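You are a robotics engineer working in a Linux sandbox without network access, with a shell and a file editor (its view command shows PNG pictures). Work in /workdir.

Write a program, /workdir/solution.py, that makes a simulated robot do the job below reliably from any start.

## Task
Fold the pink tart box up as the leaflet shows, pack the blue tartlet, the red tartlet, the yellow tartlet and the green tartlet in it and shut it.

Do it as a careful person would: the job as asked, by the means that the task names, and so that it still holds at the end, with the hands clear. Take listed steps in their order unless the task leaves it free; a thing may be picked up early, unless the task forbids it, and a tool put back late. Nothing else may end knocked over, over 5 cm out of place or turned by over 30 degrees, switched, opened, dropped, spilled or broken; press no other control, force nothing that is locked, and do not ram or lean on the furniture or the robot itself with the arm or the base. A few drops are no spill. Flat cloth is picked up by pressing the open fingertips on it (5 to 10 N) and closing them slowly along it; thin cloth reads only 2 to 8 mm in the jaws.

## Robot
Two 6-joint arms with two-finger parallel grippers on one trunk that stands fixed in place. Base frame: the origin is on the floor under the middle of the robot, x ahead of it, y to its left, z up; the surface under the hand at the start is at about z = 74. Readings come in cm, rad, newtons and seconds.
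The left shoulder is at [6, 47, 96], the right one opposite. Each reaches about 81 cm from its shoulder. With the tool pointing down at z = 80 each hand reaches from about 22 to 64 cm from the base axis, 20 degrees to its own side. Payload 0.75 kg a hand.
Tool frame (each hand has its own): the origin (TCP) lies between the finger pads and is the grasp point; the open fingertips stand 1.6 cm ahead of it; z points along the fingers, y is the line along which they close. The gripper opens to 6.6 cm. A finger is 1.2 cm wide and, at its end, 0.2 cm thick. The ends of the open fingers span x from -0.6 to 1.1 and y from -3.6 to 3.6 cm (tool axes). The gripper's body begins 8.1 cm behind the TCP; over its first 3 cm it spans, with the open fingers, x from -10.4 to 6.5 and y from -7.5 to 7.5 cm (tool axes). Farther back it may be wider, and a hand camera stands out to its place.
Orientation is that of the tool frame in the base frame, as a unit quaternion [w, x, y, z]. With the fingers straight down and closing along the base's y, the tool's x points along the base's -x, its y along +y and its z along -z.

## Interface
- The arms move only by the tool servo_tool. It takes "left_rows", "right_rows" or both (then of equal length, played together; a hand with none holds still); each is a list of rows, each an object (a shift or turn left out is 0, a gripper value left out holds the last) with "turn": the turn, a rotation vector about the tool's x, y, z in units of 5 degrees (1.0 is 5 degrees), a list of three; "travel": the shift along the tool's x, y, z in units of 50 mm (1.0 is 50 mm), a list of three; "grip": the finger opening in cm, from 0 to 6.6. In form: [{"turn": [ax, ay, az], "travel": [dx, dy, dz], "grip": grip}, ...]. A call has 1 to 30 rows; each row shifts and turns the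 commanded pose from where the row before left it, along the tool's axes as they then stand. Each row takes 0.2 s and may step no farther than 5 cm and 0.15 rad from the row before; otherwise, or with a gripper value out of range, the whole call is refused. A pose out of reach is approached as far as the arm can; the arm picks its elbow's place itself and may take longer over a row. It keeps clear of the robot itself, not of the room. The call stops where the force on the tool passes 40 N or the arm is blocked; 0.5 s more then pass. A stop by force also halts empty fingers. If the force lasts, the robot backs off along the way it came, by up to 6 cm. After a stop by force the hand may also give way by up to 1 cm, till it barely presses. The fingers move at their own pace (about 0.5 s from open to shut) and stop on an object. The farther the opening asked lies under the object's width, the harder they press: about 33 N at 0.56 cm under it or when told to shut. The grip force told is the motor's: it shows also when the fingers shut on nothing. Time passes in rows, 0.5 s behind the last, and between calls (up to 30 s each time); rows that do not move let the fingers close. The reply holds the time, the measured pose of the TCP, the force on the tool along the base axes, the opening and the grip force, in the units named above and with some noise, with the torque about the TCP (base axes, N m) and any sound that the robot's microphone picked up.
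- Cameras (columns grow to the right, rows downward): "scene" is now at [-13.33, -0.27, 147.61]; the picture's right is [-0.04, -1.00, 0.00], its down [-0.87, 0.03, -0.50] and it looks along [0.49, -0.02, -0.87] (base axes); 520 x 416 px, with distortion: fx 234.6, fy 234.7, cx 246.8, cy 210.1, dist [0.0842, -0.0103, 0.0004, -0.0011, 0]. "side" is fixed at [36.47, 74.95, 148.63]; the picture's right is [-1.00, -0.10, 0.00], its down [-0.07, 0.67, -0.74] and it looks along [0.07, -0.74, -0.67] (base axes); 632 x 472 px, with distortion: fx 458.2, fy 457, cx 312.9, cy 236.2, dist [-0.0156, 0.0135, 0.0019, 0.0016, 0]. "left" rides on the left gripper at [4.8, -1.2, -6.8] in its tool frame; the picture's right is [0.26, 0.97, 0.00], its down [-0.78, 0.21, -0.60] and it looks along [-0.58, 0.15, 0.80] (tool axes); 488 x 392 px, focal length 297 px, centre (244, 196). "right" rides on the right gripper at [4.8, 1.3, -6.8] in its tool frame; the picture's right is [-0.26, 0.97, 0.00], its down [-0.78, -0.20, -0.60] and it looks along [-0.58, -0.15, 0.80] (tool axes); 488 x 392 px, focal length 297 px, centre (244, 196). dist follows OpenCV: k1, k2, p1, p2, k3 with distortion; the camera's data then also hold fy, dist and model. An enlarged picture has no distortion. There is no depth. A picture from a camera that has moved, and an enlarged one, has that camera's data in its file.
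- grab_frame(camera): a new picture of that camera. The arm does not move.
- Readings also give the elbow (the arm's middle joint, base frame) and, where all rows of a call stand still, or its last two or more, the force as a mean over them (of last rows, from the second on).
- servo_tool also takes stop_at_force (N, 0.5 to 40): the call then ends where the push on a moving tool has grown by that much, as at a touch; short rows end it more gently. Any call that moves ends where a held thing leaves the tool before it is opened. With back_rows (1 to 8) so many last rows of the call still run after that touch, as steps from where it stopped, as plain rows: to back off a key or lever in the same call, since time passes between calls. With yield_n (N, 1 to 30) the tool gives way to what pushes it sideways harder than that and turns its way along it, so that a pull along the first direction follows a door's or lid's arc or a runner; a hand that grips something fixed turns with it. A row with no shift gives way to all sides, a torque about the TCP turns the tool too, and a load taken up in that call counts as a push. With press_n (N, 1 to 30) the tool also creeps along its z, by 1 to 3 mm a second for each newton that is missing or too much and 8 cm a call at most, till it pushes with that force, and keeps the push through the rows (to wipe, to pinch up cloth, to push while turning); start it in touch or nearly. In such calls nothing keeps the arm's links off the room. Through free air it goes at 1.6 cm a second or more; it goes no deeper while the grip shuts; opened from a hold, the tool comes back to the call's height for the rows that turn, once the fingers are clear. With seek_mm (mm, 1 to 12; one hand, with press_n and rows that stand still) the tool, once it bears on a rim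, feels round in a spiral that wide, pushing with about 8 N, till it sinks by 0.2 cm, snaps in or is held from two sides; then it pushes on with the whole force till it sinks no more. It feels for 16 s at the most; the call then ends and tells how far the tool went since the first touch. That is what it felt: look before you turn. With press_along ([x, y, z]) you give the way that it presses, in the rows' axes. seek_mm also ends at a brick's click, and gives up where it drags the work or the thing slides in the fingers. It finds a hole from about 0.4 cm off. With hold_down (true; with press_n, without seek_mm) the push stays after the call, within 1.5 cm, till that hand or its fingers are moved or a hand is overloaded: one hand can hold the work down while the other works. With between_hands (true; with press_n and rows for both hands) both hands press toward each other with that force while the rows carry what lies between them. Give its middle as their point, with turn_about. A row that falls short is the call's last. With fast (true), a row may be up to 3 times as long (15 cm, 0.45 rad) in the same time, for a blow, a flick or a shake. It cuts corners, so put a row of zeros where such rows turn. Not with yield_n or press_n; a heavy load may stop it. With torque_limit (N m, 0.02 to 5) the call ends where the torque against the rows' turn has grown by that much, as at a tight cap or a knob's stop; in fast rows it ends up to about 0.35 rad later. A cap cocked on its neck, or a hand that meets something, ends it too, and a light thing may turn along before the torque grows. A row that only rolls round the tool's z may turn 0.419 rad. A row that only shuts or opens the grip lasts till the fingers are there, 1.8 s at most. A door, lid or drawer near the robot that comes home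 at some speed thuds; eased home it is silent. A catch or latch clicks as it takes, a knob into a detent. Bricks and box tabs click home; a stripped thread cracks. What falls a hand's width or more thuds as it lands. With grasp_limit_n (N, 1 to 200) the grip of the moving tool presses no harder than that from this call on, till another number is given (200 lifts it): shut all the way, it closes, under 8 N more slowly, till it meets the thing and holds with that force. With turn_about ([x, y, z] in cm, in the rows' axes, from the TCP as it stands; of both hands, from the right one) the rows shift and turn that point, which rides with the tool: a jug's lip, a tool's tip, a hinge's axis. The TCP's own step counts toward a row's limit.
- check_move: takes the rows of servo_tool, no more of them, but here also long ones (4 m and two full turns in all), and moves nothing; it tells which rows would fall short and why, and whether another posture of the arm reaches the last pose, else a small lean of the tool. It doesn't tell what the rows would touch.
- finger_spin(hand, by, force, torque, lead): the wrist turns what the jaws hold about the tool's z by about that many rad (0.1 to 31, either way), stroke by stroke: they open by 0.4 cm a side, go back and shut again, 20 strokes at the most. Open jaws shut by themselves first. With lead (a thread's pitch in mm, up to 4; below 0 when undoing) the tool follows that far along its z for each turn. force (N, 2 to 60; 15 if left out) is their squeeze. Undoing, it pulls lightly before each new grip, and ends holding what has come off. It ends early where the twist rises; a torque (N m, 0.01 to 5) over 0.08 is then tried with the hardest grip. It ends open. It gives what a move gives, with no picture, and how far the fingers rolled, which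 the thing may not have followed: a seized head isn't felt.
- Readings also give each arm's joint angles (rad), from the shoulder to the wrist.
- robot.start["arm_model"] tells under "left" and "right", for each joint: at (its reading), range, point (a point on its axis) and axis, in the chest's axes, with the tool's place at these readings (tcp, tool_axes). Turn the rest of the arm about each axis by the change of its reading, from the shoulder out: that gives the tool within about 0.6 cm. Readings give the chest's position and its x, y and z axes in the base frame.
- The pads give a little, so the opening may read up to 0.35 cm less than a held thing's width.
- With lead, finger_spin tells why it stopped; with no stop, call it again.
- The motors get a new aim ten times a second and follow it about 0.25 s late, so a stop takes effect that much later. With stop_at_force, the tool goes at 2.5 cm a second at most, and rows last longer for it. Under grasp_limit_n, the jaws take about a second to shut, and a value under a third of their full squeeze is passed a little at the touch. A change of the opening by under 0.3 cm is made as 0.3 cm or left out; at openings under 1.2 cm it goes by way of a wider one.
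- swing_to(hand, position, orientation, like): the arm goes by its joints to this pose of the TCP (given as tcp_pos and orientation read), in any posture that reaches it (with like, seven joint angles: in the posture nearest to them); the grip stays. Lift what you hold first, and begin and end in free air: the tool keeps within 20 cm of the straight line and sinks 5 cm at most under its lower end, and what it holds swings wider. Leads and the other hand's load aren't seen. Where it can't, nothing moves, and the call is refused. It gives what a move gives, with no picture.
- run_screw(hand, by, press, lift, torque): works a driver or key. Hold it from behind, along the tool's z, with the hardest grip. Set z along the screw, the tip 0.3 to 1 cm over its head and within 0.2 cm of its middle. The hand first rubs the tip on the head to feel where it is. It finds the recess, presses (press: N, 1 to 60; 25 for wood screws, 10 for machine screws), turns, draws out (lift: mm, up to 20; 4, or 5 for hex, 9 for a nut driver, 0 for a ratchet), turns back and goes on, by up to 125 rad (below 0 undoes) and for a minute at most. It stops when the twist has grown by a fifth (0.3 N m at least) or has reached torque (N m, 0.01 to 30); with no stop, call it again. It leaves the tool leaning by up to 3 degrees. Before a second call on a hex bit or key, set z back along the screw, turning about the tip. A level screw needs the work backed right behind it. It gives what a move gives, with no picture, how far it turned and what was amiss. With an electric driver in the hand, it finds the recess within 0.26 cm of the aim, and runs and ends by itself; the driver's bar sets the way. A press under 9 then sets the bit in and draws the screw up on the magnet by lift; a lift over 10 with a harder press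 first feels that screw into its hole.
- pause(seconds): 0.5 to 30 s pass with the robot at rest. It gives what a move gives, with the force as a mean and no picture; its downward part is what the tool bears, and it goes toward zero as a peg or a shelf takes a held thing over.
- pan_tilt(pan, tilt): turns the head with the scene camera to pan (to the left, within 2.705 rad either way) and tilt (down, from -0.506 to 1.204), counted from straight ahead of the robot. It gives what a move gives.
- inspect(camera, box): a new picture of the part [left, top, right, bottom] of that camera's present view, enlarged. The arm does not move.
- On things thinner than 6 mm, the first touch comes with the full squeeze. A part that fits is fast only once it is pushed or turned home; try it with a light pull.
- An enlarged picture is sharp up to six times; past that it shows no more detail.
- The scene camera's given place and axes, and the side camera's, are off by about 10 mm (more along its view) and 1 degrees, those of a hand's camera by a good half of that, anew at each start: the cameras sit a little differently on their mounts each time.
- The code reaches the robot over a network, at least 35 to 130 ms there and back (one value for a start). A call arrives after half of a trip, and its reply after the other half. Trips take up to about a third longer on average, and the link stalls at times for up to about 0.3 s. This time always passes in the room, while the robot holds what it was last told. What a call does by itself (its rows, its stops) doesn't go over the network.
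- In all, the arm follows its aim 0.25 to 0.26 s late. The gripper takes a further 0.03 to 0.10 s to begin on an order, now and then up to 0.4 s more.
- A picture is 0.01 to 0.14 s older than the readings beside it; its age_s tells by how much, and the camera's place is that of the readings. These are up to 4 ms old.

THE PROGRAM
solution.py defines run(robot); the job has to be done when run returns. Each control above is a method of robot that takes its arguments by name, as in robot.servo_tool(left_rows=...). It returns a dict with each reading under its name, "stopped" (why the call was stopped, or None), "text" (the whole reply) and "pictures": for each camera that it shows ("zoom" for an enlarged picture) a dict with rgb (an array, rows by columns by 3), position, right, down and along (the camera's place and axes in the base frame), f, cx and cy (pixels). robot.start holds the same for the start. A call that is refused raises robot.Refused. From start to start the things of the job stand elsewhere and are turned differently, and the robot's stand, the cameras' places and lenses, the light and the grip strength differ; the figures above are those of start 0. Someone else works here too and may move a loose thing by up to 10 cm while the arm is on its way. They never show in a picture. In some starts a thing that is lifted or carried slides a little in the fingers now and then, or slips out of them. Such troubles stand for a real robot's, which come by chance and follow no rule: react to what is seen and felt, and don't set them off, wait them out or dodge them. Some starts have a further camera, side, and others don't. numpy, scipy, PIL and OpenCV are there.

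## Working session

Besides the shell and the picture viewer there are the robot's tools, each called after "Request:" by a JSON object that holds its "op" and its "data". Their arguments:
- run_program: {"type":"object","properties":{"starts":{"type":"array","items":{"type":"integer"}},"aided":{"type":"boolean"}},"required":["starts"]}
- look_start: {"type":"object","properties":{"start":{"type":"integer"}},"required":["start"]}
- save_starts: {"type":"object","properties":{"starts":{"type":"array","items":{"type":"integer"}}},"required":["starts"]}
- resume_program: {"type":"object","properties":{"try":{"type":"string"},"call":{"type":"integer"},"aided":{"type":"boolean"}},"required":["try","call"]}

Start 0 reads:
time_s: 0.0
left_tcp_pos: [28.94, 2.5, 106.39]
left_orientation: [-0.003, 0.0, 1.0, 0.006]
left_wrist_force: [0.1, 0.7, -0.3]
left_moment: [0.0, 0.02, 0.0]
left_gripper_width: 6.6
left_gripper_force: 0.0
left_joint angles: [1.096, 0.588, 0.0, 0.689, 0.0, 1.878, 1.094]
left_elbow: [15.9, 27.8, 117.7]
right_tcp_pos: [38.75, -25.49, 105.87]
right_orientation: [-0.005, -0.001, 1.0, -0.004]
right_wrist_force: [1.0, 0.1, -0.2]
right_moment: [0.01, 0.0, -0.02]
right_gripper_width: 6.6
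right_gripper_force: 0.0
right_joint angles: [0.583, 0.117, 0.0, 1.429, 0.0, 1.609, 0.579]
right_elbow: [13.91, -41.8, 125.1]
chest position: [-0.01, -0.01, 95.99]
chest axes: [[1.0, 0.0, 0.0], [0.0, 1.0, 0.0], [0.0, 0.0, 1.0]]
head pan, tilt: [-0.037, 1.052]
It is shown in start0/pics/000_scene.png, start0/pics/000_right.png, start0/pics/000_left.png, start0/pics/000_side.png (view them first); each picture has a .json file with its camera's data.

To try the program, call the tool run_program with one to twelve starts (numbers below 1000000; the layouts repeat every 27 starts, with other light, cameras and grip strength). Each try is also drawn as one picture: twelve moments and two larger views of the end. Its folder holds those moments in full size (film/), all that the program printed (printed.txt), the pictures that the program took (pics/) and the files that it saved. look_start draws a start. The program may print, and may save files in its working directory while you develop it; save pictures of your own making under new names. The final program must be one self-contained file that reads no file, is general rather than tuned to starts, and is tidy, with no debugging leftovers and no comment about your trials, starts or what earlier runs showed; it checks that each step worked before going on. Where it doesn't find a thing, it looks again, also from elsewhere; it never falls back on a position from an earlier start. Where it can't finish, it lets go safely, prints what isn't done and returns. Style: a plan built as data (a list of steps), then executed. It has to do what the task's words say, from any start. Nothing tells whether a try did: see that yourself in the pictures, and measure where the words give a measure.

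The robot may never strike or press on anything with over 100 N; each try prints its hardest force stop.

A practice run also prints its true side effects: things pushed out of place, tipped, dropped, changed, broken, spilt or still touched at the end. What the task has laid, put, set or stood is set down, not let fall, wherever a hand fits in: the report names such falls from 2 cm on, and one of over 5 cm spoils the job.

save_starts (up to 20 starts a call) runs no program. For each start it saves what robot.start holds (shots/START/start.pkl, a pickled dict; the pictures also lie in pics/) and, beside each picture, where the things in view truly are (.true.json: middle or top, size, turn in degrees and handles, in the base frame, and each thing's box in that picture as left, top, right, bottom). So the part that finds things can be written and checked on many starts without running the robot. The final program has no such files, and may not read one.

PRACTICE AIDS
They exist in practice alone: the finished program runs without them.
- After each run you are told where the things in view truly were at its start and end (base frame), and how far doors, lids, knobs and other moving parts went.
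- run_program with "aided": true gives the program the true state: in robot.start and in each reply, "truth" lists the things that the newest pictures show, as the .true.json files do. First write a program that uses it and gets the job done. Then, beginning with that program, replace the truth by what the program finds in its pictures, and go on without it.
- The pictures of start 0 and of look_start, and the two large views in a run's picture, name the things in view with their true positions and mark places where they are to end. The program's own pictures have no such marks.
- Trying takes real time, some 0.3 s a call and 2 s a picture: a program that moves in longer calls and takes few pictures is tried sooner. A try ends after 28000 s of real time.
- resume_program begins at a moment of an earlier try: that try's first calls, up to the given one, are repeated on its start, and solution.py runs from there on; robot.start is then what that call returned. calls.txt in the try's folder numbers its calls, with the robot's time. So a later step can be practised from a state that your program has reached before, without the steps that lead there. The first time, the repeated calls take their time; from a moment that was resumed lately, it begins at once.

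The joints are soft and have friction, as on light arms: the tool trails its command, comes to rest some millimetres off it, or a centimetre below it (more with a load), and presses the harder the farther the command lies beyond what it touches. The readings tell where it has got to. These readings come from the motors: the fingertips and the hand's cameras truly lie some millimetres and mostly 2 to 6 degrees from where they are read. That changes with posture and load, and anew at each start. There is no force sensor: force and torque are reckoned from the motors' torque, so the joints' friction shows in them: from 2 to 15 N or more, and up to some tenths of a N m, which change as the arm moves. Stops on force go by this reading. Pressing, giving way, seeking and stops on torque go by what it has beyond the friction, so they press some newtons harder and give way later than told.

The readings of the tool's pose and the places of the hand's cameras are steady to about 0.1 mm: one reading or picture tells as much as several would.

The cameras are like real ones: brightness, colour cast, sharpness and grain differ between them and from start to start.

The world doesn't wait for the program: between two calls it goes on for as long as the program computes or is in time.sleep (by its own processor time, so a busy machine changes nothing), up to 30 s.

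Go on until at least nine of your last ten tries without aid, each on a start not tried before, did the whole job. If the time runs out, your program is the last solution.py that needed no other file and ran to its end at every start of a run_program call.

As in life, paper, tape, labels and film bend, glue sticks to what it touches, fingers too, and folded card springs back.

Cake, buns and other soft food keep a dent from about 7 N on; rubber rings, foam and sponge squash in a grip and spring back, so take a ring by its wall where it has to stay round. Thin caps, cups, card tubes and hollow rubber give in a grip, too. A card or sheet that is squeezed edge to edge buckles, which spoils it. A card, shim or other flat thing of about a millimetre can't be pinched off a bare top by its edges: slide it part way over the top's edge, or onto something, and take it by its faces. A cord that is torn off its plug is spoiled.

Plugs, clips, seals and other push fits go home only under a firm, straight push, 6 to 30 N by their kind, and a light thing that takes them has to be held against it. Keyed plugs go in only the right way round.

```bash
cd /workdir; ls -laR . | head -50; cat start0/pics/*.json; nproc; free -g; python3 -c "import cv2,scipy,numpy;print(cv2.__version__,scipy.__version__,numpy.__version__)"; pip list 2>/dev/null
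```

```text
.:
total 16
drwxr-xr-x  4 agent agent 4096 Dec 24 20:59 .
drwxr-xr-x 22 root  root  4096 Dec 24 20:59 ..
drwxr-xr-x  2 agent agent 4096 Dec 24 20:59 pics
drwxr-xr-x  3 agent agent 4096 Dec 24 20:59 start0

./pics:
total 8
drwxr-xr-x 2 agent agent 4096 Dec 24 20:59 .
drwxr-xr-x 4 agent agent 4096 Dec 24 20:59 ..

./start0:
total 12
drwxr-xr-x 3 agent agent 4096 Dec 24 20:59 .
drwxr-xr-x 4 agent agent 4096 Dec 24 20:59 ..
drwxr-xr-x 2 agent agent 4096 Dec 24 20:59 pics

./start0/pics:
total 1268
drwxr-xr-x 2 agent agent   4096 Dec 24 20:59 .
drwxr-xr-x 3 agent agent   4096 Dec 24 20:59 ..
-rw-r--r-- 1 agent agent    194 Jan  1  1970 000_left.json
-rw-r--r-- 1 agent agent 258018 Jan  1  1970 000_left.png
-rw-r--r-- 1 agent agent    199 Jan  1  1970 000_right.json
-rw-r--r-- 1 agent agent 263088 Jan  1  1970 000_right.png
-rw-r--r-- 1 agent agent    276 Jan  1  1970 000_scene.json
-rw-r--r-- 1 agent agent 311649 Jan  1  1970 000_scene.png
-rw-r--r-- 1 agent agent    275 Jan  1  1970 000_side.json
-rw-r--r-- 1 agent agent 430198 Jan  1  1970 000_side.png
{"position": [24.22, 1.22, 113.19], "right": [-0.2537, 0.9672, 0.0127], "down": [0.7786, 0.1963, 0.5961], "along": [0.574, 0.1611, -0.8028], "f": 296.7, "cx": 244.0, "cy": 196.0, "age_s": 0.025}{"position": [34.01, -24.17, 112.73], "right": [0.2556, 0.9667, -0.0093], "down": [0.7812, -0.2009, 0.5911], "along": [0.5696, -0.1584, -0.8065], "f": 296.7, "cx": 244.0, "cy": 196.0, "age_s": 0.031}{"position": [-13.33, -0.27, 147.61], "right": [-0.036, -0.9994, 0.0], "down": [-0.8682, 0.0313, -0.4952], "along": [0.4948, -0.0178, -0.8688], "f": 234.6, "cx": 246.8, "cy": 210.1, "fy": 234.7, "dist": [0.0842, -0.0103, 0.0004, -0.0011, 0], "model": "radial", "age_s": 0.031}{"position": [36.47, 74.95, 148.63], "right": [-0.9952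, -0.0982, 0.0], "down": [-0.0659, 0.6679, -0.7413], "along": [0.0728, -0.7377, -0.6712], "f": 458.2, "cx": 312.9, "cy": 236.2, "fy": 457.0, "dist": [-0.0156, 0.0135, 0.0019, 0.0016, 0], "model": "radial", "age_s": 0.074}2
               total        used        free      shared  buff/cache   available
Mem:               3           0           3           0           0           3
Swap:              0           0           0
4.12.0 1.16.1 2.3.5
```

View /workdir/start0/pics/000_scene.png

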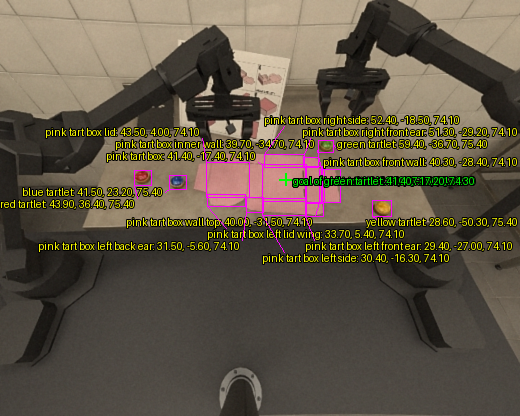

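View /workdir/start0/pics/000_side.png

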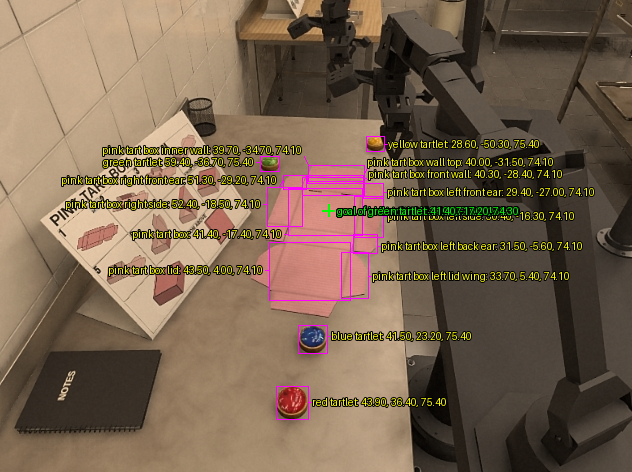

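View /workdir/start0/pics/000_left.png

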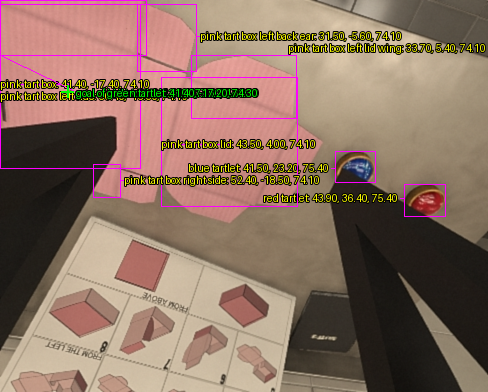

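View /workdir/start0/pics/000_right.png

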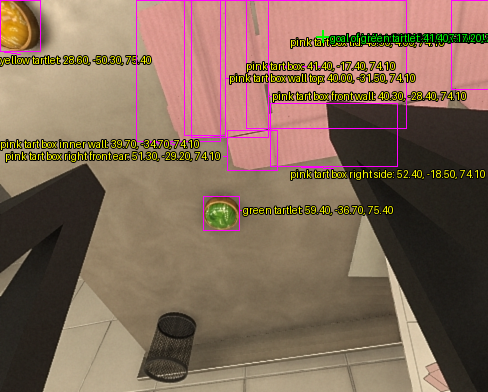

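Request:
{"op": "save_starts", "data": {"starts": [0,1,2,3,4,5,6,7,8,9,10,11,12,13,14,15,16,17,18,19]}}

```text
shots/0: start.pkl, pics/000_scene.true.json, pics/000_right.true.json, pics/000_left.true.json, pics/000_side.true.json
shots/1: start.pkl, pics/000_scene.true.json, pics/000_right.true.json, pics/000_left.true.json, pics/000_side.true.json
shots/2: start.pkl, pics/000_scene.true.json, pics/000_right.true.json, pics/000_left.true.json, pics/000_side.true.json
shots/3: start.pkl, pics/000_scene.true.json, pics/000_right.true.json, pics/000_left.true.json, pics/000_side.true.json
shots/4: start.pkl, pics/000_scene.true.json, pics/000_right.true.json, pics/000_left.true.json, pics/000_side.true.json
shots/5: start.pkl, pics/000_scene.true.json, pics/000_right.true.json, pics/000_left.true.json, pics/000_side.true.json
shots/6: start.pkl, pics/000_scene.true.json, pics/000_right.true.json, pics/000_left.true.json, pics/000_side.true.json
shots/7: start.pkl, pics/000_scene.true.json, pics/000_right.true.json, pics/000_left.true.json, pics/000_side.true.json
shots/8: start.pkl, pics/000_scene.true.json, pics/000_right.true.json, pics/000_left.true.json, pics/000_side.true.json
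shots/9: start.pkl, pics/000_scene.true.json, pics/000_right.true.json, pics/000_left.true.json, pics/000_side.true.json
shots/10: start.pkl, pics/000_scene.true.json, pics/000_right.true.json, pics/000_left.true.json, pics/000_side.true.json
shots/11: start.pkl, pics/000_scene.true.json, pics/000_right.true.json, pics/000_left.true.json, pics/000_side.true.json
shots/12: start.pkl, pics/000_scene.true.json, pics/000_right.true.json, pics/000_left.true.json, pics/000_side.true.json
shots/13: start.pkl, pics/000_scene.true.json, pics/000_right.true.json, pics/000_left.true.json, pics/000_side.true.json
shots/14: start.pkl, pics/000_scene.true.json, pics/000_right.true.json, pics/000_left.true.json, pics/000_side.true.json
shots/15: start.pkl, pics/000_scene.true.json, pics/000_right.true.json, pics/000_left.true.json, pics/000_side.true.json
shots/16: start.pkl, pics/000_scene.true.json, pics/000_right.true.json, pics/000_left.true.json, pics/000_side.true.json
shots/17: start.pkl, pics/000_scene.true.json, pics/000_right.true.json, pics/000_left.true.json, pics/000_side.true.json
shots/18: start.pkl, pics/000_scene.true.json, pics/000_right.true.json, pics/000_left.true.json, pics/000_side.true.json
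shots/19: start.pkl, pics/000_scene.true.json, pics/000_right.true.json, pics/000_left.true.json, pics/000_side.true.json
```

Request:
{"op": "save_starts", "data": {"starts": [20,21,22,23,24,25,26]}}

```text
shots/20: start.pkl, pics/000_scene.true.json, pics/000_right.true.json, pics/000_left.true.json, pics/000_side.true.json
shots/21: start.pkl, pics/000_scene.true.json, pics/000_right.true.json, pics/000_left.true.json, pics/000_side.true.json
shots/22: start.pkl, pics/000_scene.true.json, pics/000_right.true.json, pics/000_left.true.json, pics/000_side.true.json
shots/23: start.pkl, pics/000_scene.true.json, pics/000_right.true.json, pics/000_left.true.json, pics/000_side.true.json
shots/24: start.pkl, pics/000_scene.true.json, pics/000_right.true.json, pics/000_left.true.json, pics/000_side.true.json
shots/25: start.pkl, pics/000_scene.true.json, pics/000_right.true.json, pics/000_left.true.json, pics/000_side.true.json
shots/26: start.pkl, pics/000_scene.true.json, pics/000_right.true.json, pics/000_left.true.json, pics/000_side.true.json
```

```bash
cd /workdir; ls shots/0/pics; cat shots/0/pics/000_scene.true.json; echo; cat shots/0/pics/000_side.true.json; python3 -c "
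import pickle
d=pickle.load(open('shots/0/start.pkl','rb'))
for k,v in d.items():
    if k=='pictures':
        print({c:{a:(b.shape if hasattr(b,'shape') and b.ndim==3 else b) for a,b in p.items()} for c,p in v.items()})
    else: print(k,repr(v))
"
```

```text
000_left.json
000_left.png
000_left.true.json
000_right.json
000_right.png
000_right.true.json
000_scene.json
000_scene.png
000_scene.true.json
000_side.json
000_side.png
000_side.true.json
{"time_s": 0.0, "things": [{"name": "pink tart box", "centre": [41.4, -17.4, 74.1], "size": [16.3, 16.3, 0.3], "yaw": -6.0, "tilt": 0, "foot_top_z": [74.0, 74.3], "box": [262, 164, 306, 201]}, {"name": "blue tartlet", "centre": [41.5, 23.2, 75.4], "size": [5.4, 5.4, 2.9], "yaw": -20.0, "tilt": 0, "foot_top_z": [74.0, 76.9], "box": [169, 175, 186, 189]}, {"name": "pink tart box inside", "top": [41.4, -17.2, 74.3], "size": [13.6, 12.6], "yaw": -6.0}, {"name": "red tartlet", "centre": [43.9, 36.4, 75.4], "size": [5.4, 5.4, 2.9], "yaw": 59.0, "tilt": 0, "foot_top_z": [74.0, 76.9], "box": [134, 170, 151, 185]}, {"name": "yellow tartlet", "centre": [28.6, -50.3, 75.4], "size": [5.4, 5.4, 2.9], "yaw": -179.0, "tilt": 0, "foot_top_z": [74.0, 76.9], "box": [372, 200, 391, 216]}, {"name": "green tartlet", "centre": [59.4, -36.7, 75.4], "size": [5.4, 5.4, 2.9], "yaw": -41.0, "tilt": 0, "foot_top_z": [74.0, 76.9], "box": [318, 140, 333, 152]}, {"name": "pink tart box front wall", "centre": [40.3, -28.4, 74.1], "moves": "turns", "axis": [-1.0, 0.1, 0.0], "pivot": [40.6, -25.5, 74.1], "now": -0.0, "shut_open": [90.0, 0.0], "box": [305, 166, 322, 203]}, {"name": "pink tart box wall top", "centre": [40.0, -31.5, 74.1], "moves": "turns", "axis": [-1.0, 0.1, 0.0], "pivot": [40.0, -31.2, 74.1], "now": -0.0, "shut_open": [90.0, 0.0], "box": [319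, 169, 324, 202]}, {"name": "pink tart box left lid wing", "centre": [33.7, 5.4, 74.1], "handles": [[32.0, 6.9, 74.1]], "moves": "turns", "axis": [0.1, 1.0, 0.0], "pivot": [35.9, 4.8, 74.1], "now": 0.0, "shut_open": [90.0, 0.0], "box": [207, 194, 245, 206]}, {"name": "pink tart box inner wall", "centre": [39.7, -34.7, 74.1], "handles": [[39.5, -36.6, 74.1]], "moves": "turns", "axis": [-1.0, 0.1, 0.0], "pivot": [40.0, -31.8, 74.1], "now": -0.0, "shut_open": [90.0, 0.0], "box": [321, 169, 340, 202]}, {"name": "pink tart box left front ear", "centre": [29.4, -27.0, 74.1], "handles": [[30.3, -29.3, 74.1]], "moves": "turns", "axis": [-1.0, 0.1, 0.0], "pivot": [29.6, -24.1, 74.1], "now": -0.0, "shut_open": [90.0, 0.0], "box": [305, 202, 323, 216]}, {"name": "pink tart box left back ear", "centre": [31.5, -5.6, 74.1], "handles": [[32.9, -3.4, 74.1]], "moves": "turns", "axis": [1.0, -0.1, 0.0], "pivot": [31.2, -8.5, 74.1], "now": 0.0, "shut_open": [90.0, 0.0], "box": [246, 197, 263, 212]}, {"name": "pink tart box left side", "centre": [30.4, -16.3, 74.1], "moves": "turns", "axis": [0.1, 1.0, 0.0], "pivot": [33.3, -16.6, 74.1], "now": -0.0, "shut_open": [90.0, 0.0], "box": [262, 198, 306, 215]}, {"name": "pink tart box right front ear", "centre": [51.3, -29.2, 74.1], "handles": [[50.6, -31.4, 74.1]], "moves": "turns", "axis": [-1.0, 0.1, 0.0], "pivot": [51.6, -26.3, 74.1], "now": -0.0, "shut_open": [90.0, 0.0], "box": [303, 157, 318, 167]}, {"name": "pink tart box lid", "centre": [43.5, 4.0, 74.1], "moves": "turns", "axis": [1.0, -0.1, 0.0], "pivot": [42.8, -3.6, 74.1], "now": 0.0, "shut_open": [90.0, 0.0], "box": [206, 162, 249, 197]}, {"name": "pink tart box right side", "centre": [52.4, -18.5, 74.1], "moves": "turns", "axis": [-0.1, -1.0, 0.0], "pivot": [49.5, -18.2, 74.1], "now":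 -0.0, "shut_open": [90.0, 0.0], "box": [264, 154, 304, 167]}]}
{"time_s": 0.0, "things": [{"name": "pink tart box", "centre": [41.4, -17.4, 74.1], "size": [16.3, 16.3, 0.3], "yaw": -6.0, "tilt": 0, "foot_top_z": [74.0, 74.3], "box": [288, 188, 362, 235]}, {"name": "blue tartlet", "centre": [41.5, 23.2, 75.4], "size": [5.4, 5.4, 2.9], "yaw": -20.0, "tilt": 0, "foot_top_z": [74.0, 76.9], "box": [298, 325, 327, 353]}, {"name": "pink tart box inside", "top": [41.4, -17.2, 74.3], "size": [13.6, 12.6], "yaw": -6.0}, {"name": "red tartlet", "centre": [43.9, 36.4, 75.4], "size": [5.4, 5.4, 2.9], "yaw": 59.0, "tilt": 0, "foot_top_z": [74.0, 76.9], "box": [276, 386, 308, 419]}, {"name": "yellow tartlet", "centre": [28.6, -50.3, 75.4], "size": [5.4, 5.4, 2.9], "yaw": -179.0, "tilt": 0, "foot_top_z": [74.0, 76.9], "box": [366, 136, 384, 151]}, {"name": "green tartlet", "centre": [59.4, -36.7, 75.4], "size": [5.4, 5.4, 2.9], "yaw": -41.0, "tilt": 0, "foot_top_z": [74.0, 76.9], "box": [260, 156, 279, 171]}, {"name": "pink tart box front wall", "centre": [40.3, -28.4, 74.1], "moves": "turns", "axis": [-1.0, 0.1, 0.0], "pivot": [40.6, -25.5, 74.1], "now": -0.0, "shut_open": [90.0, 0.0], "box": [302, 177, 364, 195]}, {"name": "pink tart box wall top", "centre": [40.0, -31.5, 74.1], "moves": "turns", "axis": [-1.0, 0.1, 0.0], "pivot": [40.0, -31.2, 74.1], "now": -0.0, "shut_open": [90.0, 0.0], "box": [307, 175, 363, 183]}, {"name": "pink tart box left lid wing", "centre": [33.7, 5.4, 74.1], "handles": [[32.0, 6.9, 74.1]], "moves": "turns", "axis": [0.1, 1.0, 0.0], "pivot": [35.9, 4.8, 74.1], "now": 0.0, "shut_open": [90.0, 0.0], "box": [341, 252, 368, 298]}, {"name": "pink tart box inner wall", "centre": [39.7, -34.7, 74.1], "handles": [[39.5, -36.6, 74.1]], "moves": "turns", "axis": [-1.0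, 0.1, 0.0], "pivot": [40.0, -31.8, 74.1], "now": -0.0, "shut_open": [90.0, 0.0], "box": [308, 165, 364, 181]}, {"name": "pink tart box left front ear", "centre": [29.4, -27.0, 74.1], "handles": [[30.3, -29.3, 74.1]], "moves": "turns", "axis": [-1.0, 0.1, 0.0], "pivot": [29.6, -24.1, 74.1], "now": -0.0, "shut_open": [90.0, 0.0], "box": [363, 183, 383, 198]}, {"name": "pink tart box left back ear", "centre": [31.5, -5.6, 74.1], "handles": [[32.9, -3.4, 74.1]], "moves": "turns", "axis": [1.0, -0.1, 0.0], "pivot": [31.2, -8.5, 74.1], "now": 0.0, "shut_open": [90.0, 0.0], "box": [353, 234, 377, 253]}, {"name": "pink tart box left side", "centre": [30.4, -16.3, 74.1], "moves": "turns", "axis": [0.1, 1.0, 0.0], "pivot": [33.3, -16.6, 74.1], "now": -0.0, "shut_open": [90.0, 0.0], "box": [354, 196, 383, 237]}, {"name": "pink tart box right front ear", "centre": [51.3, -29.2, 74.1], "handles": [[50.6, -31.4, 74.1]], "moves": "turns", "axis": [-1.0, 0.1, 0.0], "pivot": [51.6, -26.3, 74.1], "now": -0.0, "shut_open": [90.0, 0.0], "box": [283, 175, 306, 189]}, {"name": "pink tart box lid", "centre": [43.5, 4.0, 74.1], "moves": "turns", "axis": [1.0, -0.1, 0.0], "pivot": [42.8, -3.6, 74.1], "now": 0.0, "shut_open": [90.0, 0.0], "box": [269, 242, 350, 300]}, {"name": "pink tart box right side", "centre": [52.4, -18.5, 74.1], "moves": "turns", "axis": [-0.1, -1.0, 0.0], "pivot": [49.5, -18.2, 74.1], "now": -0.0, "shut_open": [90.0, 0.0], "box": [267, 187, 302, 226]}]}stopped None
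text 'time_s: 0.0\nleft_tcp_pos: [28.94, 2.5, 106.39]\nleft_orientation: [-0.003, 0.0, 1.0, 0.006]\nleft_wrist_force: [0.1, 0.7, -0.3]\nleft_moment: [0.0, 0.02, 0.0]\nleft_gripper_width: 6.6\nleft_gripper_force: 0.0\nleft_joint angles: [1.096, 0.588, 0.0, 0.689, 0.0, 1.878, 1.094]\nleft_elbow: [15.9, 27.8, 117.7]\nright_tcp_pos: [38.75, -25.49, 105.87]\nright_orientation: [-0.005, -0.001, 1.0, -0.004]\nright_wrist_force: [1.0, 0.1, -0.2]\nright_moment: [0.01, 0.0, -0.02]\nright_gripper_width: 6.6\nright_gripper_force: 0.0\nright_joint angles: [0.583, 0.117, 0.0, 1.429, 0.0, 1.609, 0.579]\nright_elbow: [13.91, -41.8, 125.1]\nchest position: [-0.01, -0.01, 95.99]\nchest axes: [[1.0, 0.0, 0.0], [0.0, 1.0, 0.0], [0.0, 0.0, 1.0]]\nhead pan, tilt: [-0.037, 1.052]'
time_s 0.0
left_tcp_pos [28.94, 2.5, 106.39]
left_orientation [-0.003, 0.0, 1.0, 0.006]
left_wrist_force [0.1, 0.7, -0.3]
left_moment [0.0, 0.02, 0.0]
left_gripper_width 6.6
left_gripper_force 0.0
left_joint angles [1.096, 0.588, 0.0, 0.689, 0.0, 1.878, 1.094]
left_elbow [15.9, 27.8, 117.7]
right_tcp_pos [38.75, -25.49, 105.87]
right_orientation [-0.005, -0.001, 1.0, -0.004]
right_wrist_force [1.0, 0.1, -0.2]
right_moment [0.01, 0.0, -0.02]
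right_gripper_width 6.6
right_gripper_force 0.0
right_joint angles [0.583, 0.117, 0.0, 1.429, 0.0, 1.609, 0.579]
right_elbow [13.91, -41.8, 125.1]
chest position [-0.01, -0.01, 95.99]
chest axes [[1.0, 0.0, 0.0], [0.0, 1.0, 0.0], [0.0, 0.0, 1.0]]
head pan, tilt [-0.037, 1.052]
{'scene': {'position': array([-13.33,  -0.27, 147.61]), 'right': array([-0.036 , -0.9994,  0.    ]), 'down': array([-0.8682,  0.0313, -0.4952]), 'along': array([ 0.4948, -0.0178, -0.8688]), 'f': 234.6, 'cx': 246.8, 'cy': 210.1, 'fy': 234.7, 'dist': array([ 0.0842, -0.0103,  0.0004, -0.0011,  0.    ]), 'model': 'radial', 'age_s': 0.031, 'rgb': (416, 520, 3)}, 'right': {'position': array([ 34.01, -24.17, 112.73]), 'right': array([ 0.2556,  0.9667, -0.0093]), 'down': array([ 0.7812, -0.2009,  0.5911]), 'along': array([ 0.5696, -0.1584, -0.8065]), 'f': 296.7, 'cx': 244.0, 'cy': 196.0, 'age_s': 0.031, 'rgb': (392, 488, 3)}, 'left': {'position': array([ 24.22,   1.22, 113.19]), 'right': array([-0.2537,  0.9672,  0.0127]), 'down': array([0.7786, 0.1963, 0.5961]), 'along': array([ 0.574 ,  0.1611, -0.8028]), 'f': 296.7, 'cx': 244.0, 'cy': 196.0, 'age_s': 0.025, 'rgb': (392, 488, 3)}, 'side': {'position': array([ 36.47,  74.95, 148.63]), 'right': array([-0.9952, -0.0982,  0.    ]), 'down': array([-0.0659,  0.6679, -0.7413]), 'along': array([ 0.0728, -0.7377, -0.6712]), 'f': 458.2, 'cx': 312.9, 'cy': 236.2, 'fy': 457.0, 'dist': array([-0.0156,  0.0135,  0.0019,  0.0016,  0.    ]), 'model': 'radial', 'age_s': 0.074, 'rgb': (472, 632, 3)}}
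arm_model {'left': {'at': [1.09537, 0.58765, 0.0, 0.68923, -0.00017, 1.8778, 1.0938], 'range': [[-3.05433, 3.05433], [-1.81514, 1.22173], [0.0, 0.0], [0.03491, 3.10669], [-3.05433, 3.05433], [-1.8326, 2.19911], [-3.05433, 3.05433]], 'point': [[6.0, 47.0, -4.8], [6.0, 47.0, 0.0], [6.0, 47.0, 0.0], [15.88, 27.81, 21.67], [24.64, 10.79, 27.46], [29.02, 2.28, 30.36], [28.96, 2.4, 19.88]], 'axis': [[0.0, 0.0, -1.0], [0.8891, 0.4577, 0.0], [0.0, 0.0, 0.0], [0.8891, 0.4577, 0.0], [-0.4381, 0.851, -0.2897], [0.8891, 0.4578, 0.0002], [0.0058, -0.0117, 0.9999]], 'slides': [False, False, False, False, False, False, False], 'tcp': [28.92, 2.51, 10.38], 'tool_axes': [[-1.0, 0.0008, 0.005], [0.0008, 0.9999, 0.0117], [-0.005, 0.0117, -0.9999]]}, 'right': {'at': [0.58224, 0.11729, 0.0, 1.42873, -0.00087, 1.60884, 0.57945], 'range': [[-3.05433, 3.05433], [-1.81514, 1.22173], [0.0, 0.0], [0.03491, 3.10669], [-3.05433, 3.05433], [-1.8326, 2.19911], [-3.05433, 3.05433]], 'point': [[6.0, -47.0, -4.81], [6.0, -47.0, 0.0], [6.0, -47.0, 0.0], [13.87, -41.82, 29.1], [30.57, -30.82, 29.59], [38.92, -25.33, 29.84], [38.81, -25.41, 19.37]], 'axis': [[0.0, 0.0, 1.0], [-0.5499, 0.8352, 0.0], [0.0, 0.0, 0.0], [-0.5499, 0.8352, 0.0], [0.835, 0.5497, 0.0249], [-0.5499, 0.8353, -0.0008], [-0.0105, -0.0079, -0.9999]], 'slides': [False, False, False, False, False, False, False], 'tcp': [38.72, -25.48, 9.87], 'tool_axes': [[-1.0, -0.0019, 0.0097], [-0.0019, 1.0, -0.0079], [-0.0097, -0.0079, -0.9999]]}}
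```

```bash
cd /workdir; python3 -c "
import json,glob,pickle,os
for s in range(27):
    th={}
    cams=[]
    for f in sorted(glob.glob(f'shots/{s}/pics/*.true.json')):
        cams.append(os.path.basename(f)[4:-10])
        for t in json.load(open(f))['things']: th[t['name']]=t
    d=pickle.load(open(f'shots/{s}/start.pkl','rb'))
    b=th['pink tart box']
    print(s,len(cams),b['centre'],b['size'],b['yaw'],'lid',th.get('pink tart box lid',{}).get('centre'),'in',th.get('pink tart box inside',{}).get('size'),[ (k[0],th[k]['centre'][:2],th[k]['size'][0::2]) for k in sorted(th) if 'tartlet' in k], d['left_tcp_pos'],d['right_tcp_pos'])
    if s<3: print(sorted(th))
"
python3 -c "
from PIL import Image
ims=[Image.open(f'shots/{s}/pics/000_scene.png') for s in range(27)]
print([i.size for i in ims])
W=Image.new('RGB',(520*4,300*7))
for k,i in enumerate(ims): W.paste(i.crop((0,0,520,300)),(520*(k%4),300*(k//4)))
W.save('pics/all_scene.png')
"
```

```text
0 4 [41.4, -17.4, 74.1] [16.3, 16.3, 0.3] -6.0 lid [43.5, 4.0, 74.1] in [13.6, 12.6] [('b', [41.5, 23.2], [5.4, 2.9]), ('g', [59.4, -36.7], [5.4, 2.9]), ('r', [43.9, 36.4], [5.4, 2.9]), ('y', [28.6, -50.3], [5.4, 2.9])] [28.94, 2.5, 106.39] [38.75, -25.49, 105.87]
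['blue tartlet', 'green tartlet', 'pink tart box', 'pink tart box front wall', 'pink tart box inner wall', 'pink tart box inside', 'pink tart box left back ear', 'pink tart box left front ear', 'pink tart box left lid wing', 'pink tart box left side', 'pink tart box lid', 'pink tart box right front ear', 'pink tart box right side', 'pink tart box wall top', 'red tartlet', 'yellow tartlet']
1 4 [40.1, -1.3, 74.1] [16.3, 16.3, 0.3] -14.0 lid [45.3, 19.6, 74.1] in [13.6, 12.6] [('b', [33.7, 50.8], [5.4, 2.9]), ('g', [35.5, -32.6], [5.4, 2.9]), ('r', [49.9, 40.7], [5.4, 2.9]), ('y', [58.0, -27.2], [5.4, 2.9])] [35.58, 22.08, 105.02] [33.87, -10.2, 101.5]
['blue tartlet', 'green tartlet', 'pink tart box', 'pink tart box front wall', 'pink tart box inner wall', 'pink tart box inside', 'pink tart box left back ear', 'pink tart box left front ear', 'pink tart box left lid wing', 'pink tart box left side', 'pink tart box lid', 'pink tart box right front ear', 'pink tart box right side', 'pink tart box wall top', 'red tartlet', 'yellow tartlet']
2 4 [45.0, 8.9, 74.1] [16.3, 16.3, 0.3] -35.0 lid [57.4, 26.6, 74.1] in [13.6, 12.6] [('b', [37.8, 38.3], [5.4, 2.9]), ('g', [47.2, -22.0], [5.4, 2.9]), ('r', [56.2, 46.1], [5.4, 2.9]), ('y', [32.4, -28.7], [5.4, 2.9])] [36.44, 26.47, 97.33] [34.59, -7.43, 100.77]
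['blue tartlet', 'green tartlet', 'pink tart box', 'pink tart box back wall', 'pink tart box front wall', 'pink tart box inner wall', 'pink tart box inside', 'pink tart box left back ear', 'pink tart box left front ear', 'pink tart box left lid wing', 'pink tart box left side', 'pink tart box lid', 'pink tart box right front ear', 'pink tart box wall top', 'red tartlet', 'yellow tartlet']
3 4 [45.4, -3.6, 74.1] [16.3, 16.3, 0.3] 6.0 lid [43.1, 17.8, 74.1] in [13.6, 12.6] [('b', [52.4, 38.6], [5.4, 2.9]), ('g', [35.6, -34.9], [5.4, 2.9]), ('r', [63.2, 35.9], [5.4, 2.9]), ('y', [67.1, -30.8], [5.4, 2.9])] [32.41, 14.27, 100.17] [37.19, -19.12, 100.53]
4 4 [39.1, -6.8, 74.1] [16.3, 16.3, 0.3] 12.0 lid [34.5, 14.2, 74.1] in [13.6, 12.6] [('b', [36.4, 34.4], [5.4, 2.9]), ('g', [60.1, -18.1], [5.4, 2.9]), ('r', [64.5, 27.6], [5.4, 2.9]), ('y', [31.5, -34.9], [5.4, 2.9])] [27.67, 8.73, 106.5] [27.13, -10.19, 106.11]
5 4 [46.9, 3.8, 74.1] [16.3, 16.3, 0.3] 170.0 lid [43.2, -17.4, 74.1] in [13.6, 12.6] [('b', [35.7, 35.1], [5.4, 2.9]), ('g', [68.9, -30.0], [5.4, 2.9]), ('r', [44.4, 37.8], [5.4, 2.9]), ('y', [40.8, -37.3], [5.4, 2.9])] [31.64, 16.04, 106.43] [32.77, -13.48, 102.25]
6 4 [41.7, 8.2, 74.1] [16.3, 16.3, 0.3] 31.0 lid None in [13.6, 12.6] [('b', [44.3, 40.7], [5.4, 2.9]), ('g', [57.3, -12.8], [5.4, 2.9]), ('r', [46.6, 50.9], [5.4, 2.9]), ('y', [49.5, -25.4], [5.4, 2.9])] [40.31, 31.21, 104.47] [35.22, -3.71, 96.9]
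7 4 [32.3, -4.8, 74.1] [16.3, 16.3, 0.3] 168.0 lid None in [13.6, 12.6] [('b', [28.4, 22.9], [5.4, 2.9]), ('g', [28.9, -51.6], [5.4, 2.9]), ('r', [56.6, 16.4], [5.4, 2.9]), ('y', [52.8, -35.3], [5.4, 2.9])] [34.91, 5.76, 97.41] [34.05, -24.34, 107.8]
8 4 [36.1, 2.3, 74.1] [16.3, 16.3, 0.3] 4.0 lid [34.6, 23.7, 74.1] in [13.6, 12.6] [('b', [64.8, 24.8], [5.4, 2.9]), ('g', [59.4, -38.3], [5.4, 2.9]), ('r', [42.9, 42.3], [5.4, 2.9]), ('y', [35.4, -35.4], [5.4, 2.9])] [36.81, 19.92, 103.34] [37.04, -19.46, 101.83]
9 4 [44.7, -7.7, 74.1] [16.3, 16.3, 0.3] 4.0 lid [43.1, 13.7, 74.1] in [13.6, 12.6] [('b', [33.7, 43.1], [5.4, 2.9]), ('g', [31.5, -30.9], [5.4, 2.9]), ('r', [47.9, 47.8], [5.4, 2.9]), ('y', [51.0, -36.3], [5.4, 2.9])] [37.14, 19.19, 96.85] [33.32, -11.94, 104.79]
10 4 [39.4, 11.0, 74.1] [16.3, 16.3, 0.3] -11.0 lid [43.5, 32.1, 74.1] in [13.6, 12.6] [('b', [32.3, 45.8], [5.4, 2.9]), ('g', [39.1, -21.6], [5.4, 2.9]), ('r', [53.0, 52.4], [5.4, 2.9]), ('y', [26.9, -28.7], [5.4, 2.9])] [39.85, 28.96, 106.05] [35.36, -1.12, 98.73]
11 4 [47.2, 17.1, 74.1] [16.3, 16.3, 0.3] 161.0 lid [40.3, -3.2, 74.1] in [13.6, 12.6] [('b', [29.3, 31.7], [5.4, 2.9]), ('g', [51.4, -36.4], [5.4, 2.9]), ('r', [44.9, 44.8], [5.4, 2.9]), ('y', [58.2, -16.6], [5.4, 2.9])] [39.86, 25.47, 105.05] [34.93, -5.55, 97.75]
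12 4 [38.2, -4.5, 74.1] [16.3, 16.3, 0.3] -29.0 lid [48.7, 14.3, 74.1] in [13.6, 12.6] [('b', [52.0, 34.9], [5.4, 2.9]), ('g', [37.8, -32.9], [5.4, 2.9]), ('r', [39.0, 41.4], [5.4, 2.9]), ('y', [47.5, -36.9], [5.4, 2.9])] [33.12, 12.5, 98.29] [33.46, -11.52, 101.98]
13 4 [46.7, 6.4, 74.1] [16.3, 16.3, 0.3] 16.0 lid [40.7, 27.1, 74.1] in [13.6, 12.6] [('b', [60.2, 31.0], [5.4, 2.9]), ('g', [59.5, -26.5], [5.4, 2.9]), ('r', [58.4, 42.4], [5.4, 2.9]), ('y', [46.5, -28.2], [5.4, 2.9])] [37.36, 25.87, 104.89] [33.65, -11.09, 99.83]
14 4 [45.1, -3.2, 74.1] [16.3, 16.3, 0.3] 16.0 lid [39.3, 17.5, 74.1] in [13.6, 12.6] [('b', [64.8, 41.1], [5.4, 2.9]), ('g', [54.8, -30.5], [5.4, 2.9]), ('r', [42.1, 43.0], [5.4, 2.9]), ('y', [69.7, -20.2], [5.4, 2.9])] [26.99, 10.69, 106.32] [33.09, -12.64, 102.64]
15 4 [40.9, 0.9, 74.1] [16.3, 16.3, 0.3] -10.0 lid None in [13.6, 12.6] [('b', [69.7, 37.1], [5.4, 2.9]), ('g', [64.8, -31.1], [5.4, 2.9]), ('r', [35.9, 36.3], [5.4, 2.9]), ('y', [41.1, -30.5], [5.4, 2.9])] [33.13, 12.62, 103.08] [33.2, -12.21, 98.1]
16 4 [35.0, -8.8, 74.1] [16.3, 16.3, 0.3] -34.0 lid [47.1, 9.1, 74.1] in [13.6, 12.6] [('b', [31.5, 23.4], [5.4, 2.9]), ('g', [44.6, -42.2], [5.4, 2.9]), ('r', [48.0, 38.8], [5.4, 2.9]), ('y', [34.0, -40.5], [5.4, 2.9])] [34.33, 8.58, 100.83] [39.81, -28.07, 98.7]
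17 4 [45.2, -18.6, 74.1] [16.3, 16.3, 0.3] 12.0 lid [40.6, 2.4, 74.1] in [13.6, 12.6] [('b', [37.2, 25.2], [5.4, 2.9]), ('g', [56.3, -48.9], [5.4, 2.9]), ('r', [52.8, 34.1], [5.4, 2.9]), ('y', [34.5, -39.9], [5.4, 2.9])] [28.95, 1.94, 106.12] [45.64, -35.32, 100.88]
18 4 [41.6, 5.6, 74.1] [16.3, 16.3, 0.3] 14.0 lid [36.3, 26.5, 74.1] in [13.6, 12.6] [('b', [33.0, 49.4], [5.4, 2.9]), ('g', [42.3, -30.5], [5.4, 2.9]), ('r', [51.3, 47.6], [5.4, 2.9]), ('y', [32.1, -23.6], [5.4, 2.9])] [35.85, 21.56, 105.07] [28.49, -5.27, 106.24]
19 4 [45.3, -9.1, 74.1] [16.3, 16.3, 0.3] 11.0 lid [41.0, 12.0, 74.1] in [13.6, 12.6] [('b', [49.0, 30.1], [5.4, 2.9]), ('g', [39.5, -42.1], [5.4, 2.9]), ('r', [47.8, 38.6], [5.4, 2.9]), ('y', [56.1, -43.4], [5.4, 2.9])] [28.47, 5.7, 107.42] [35.29, -22.43, 102.13]
20 4 [27.7, 0.2, 74.1] [16.3, 16.3, 0.3] -12.0 lid [32.1, 21.3, 74.1] in [13.6, 12.6] [('b', [43.9, 37.4], [5.4, 2.9]), ('g', [51.7, -22.7], [5.4, 2.9]), ('r', [37.8, 45.2], [5.4, 2.9]), ('y', [34.5, -32.4], [5.4, 2.9])] [36.24, 20.89, 97.36] [34.42, -8.38, 98.71]
21 4 [42.4, -15.0, 74.1] [16.3, 16.3, 0.3] 28.0 lid [32.1, 3.9, 74.1] in [13.6, 12.6] [('b', [38.5, 25.6], [5.4, 2.9]), ('g', [64.9, -40.5], [5.4, 2.9]), ('r', [55.3, 23.6], [5.4, 2.9]), ('y', [36.5, -37.8], [5.4, 2.9])] [27.91, 7.92, 106.52] [34.3, -23.98, 105.88]
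22 4 [42.6, -5.4, 74.1] [16.3, 16.3, 0.3] 4.0 lid None in [13.6, 12.6] [('b', [41.3, 34.7], [5.4, 2.9]), ('g', [63.2, -25.0], [5.4, 2.9]), ('r', [51.4, 34.5], [5.4, 2.9]), ('y', [42.4, -34.0], [5.4, 2.9])] [26.18, 12.49, 107.04] [33.31, -11.92, 100.36]
23 4 [47.2, -3.0, 74.1] [16.3, 16.3, 0.3] 21.0 lid [39.5, 17.2, 74.1] in [13.6, 12.6] [('b', [56.4, 22.4], [5.4, 2.9]), ('g', [30.7, -18.7], [5.4, 2.9]), ('r', [58.9, 39.8], [5.4, 2.9]), ('y', [40.6, -24.2], [5.4, 2.9])] [32.0, 15.05, 103.41] [33.68, -10.83, 102.58]
24 4 [41.1, -7.4, 74.1] [16.3, 16.3, 0.3] -7.0 lid [43.9, 13.9, 74.1] in [13.6, 12.6] [('b', [54.7, 37.9], [5.4, 2.9]), ('g', [56.9, -28.3], [5.4, 2.9]), ('r', [31.7, 29.9], [5.4, 2.9]), ('y', [38.2, -37.0], [5.4, 2.9])] [32.97, 12.97, 102.87] [35.77, -21.65, 100.44]
25 4 [37.1, -6.0, 74.1] [16.3, 16.3, 0.3] 5.0 lid [35.2, 15.5, 74.1] in [13.6, 12.6] [('b', [40.7, 36.2], [5.4, 2.9]), ('g', [42.1, -41.3], [5.4, 2.9]), ('r', [49.4, 30.6], [5.4, 2.9]), ('y', [31.8, -40.3], [5.4, 2.9])] [34.72, 6.91, 99.38] [32.04, -15.03, 103.46]
26 4 [39.4, 11.4, 74.1] [16.3, 16.3, 0.3] 36.0 lid [26.7, 28.9, 74.1] in [13.6, 12.6] [('b', [31.2, 47.2], [5.4, 2.9]), ('g', [43.4, -23.7], [5.4, 2.9]), ('r', [58.6, 40.0], [5.4, 2.9]), ('y', [52.4, -21.8], [5.4, 2.9])] [34.41, 23.81, 102.59] [34.7, -6.79, 97.61]
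[(520, 416), (520, 416), (520, 416), (520, 416), (520, 416), (520, 416), (520, 416), (520, 416), (520, 416), (520, 416), (520, 416), (520, 416), (520, 416), (520, 416), (520, 416), (520, 416), (520, 416), (520, 416), (520, 416), (520, 416), (520, 416), (520, 416), (520, 416), (520, 416), (520, 416), (520, 416), (520, 416)]
```

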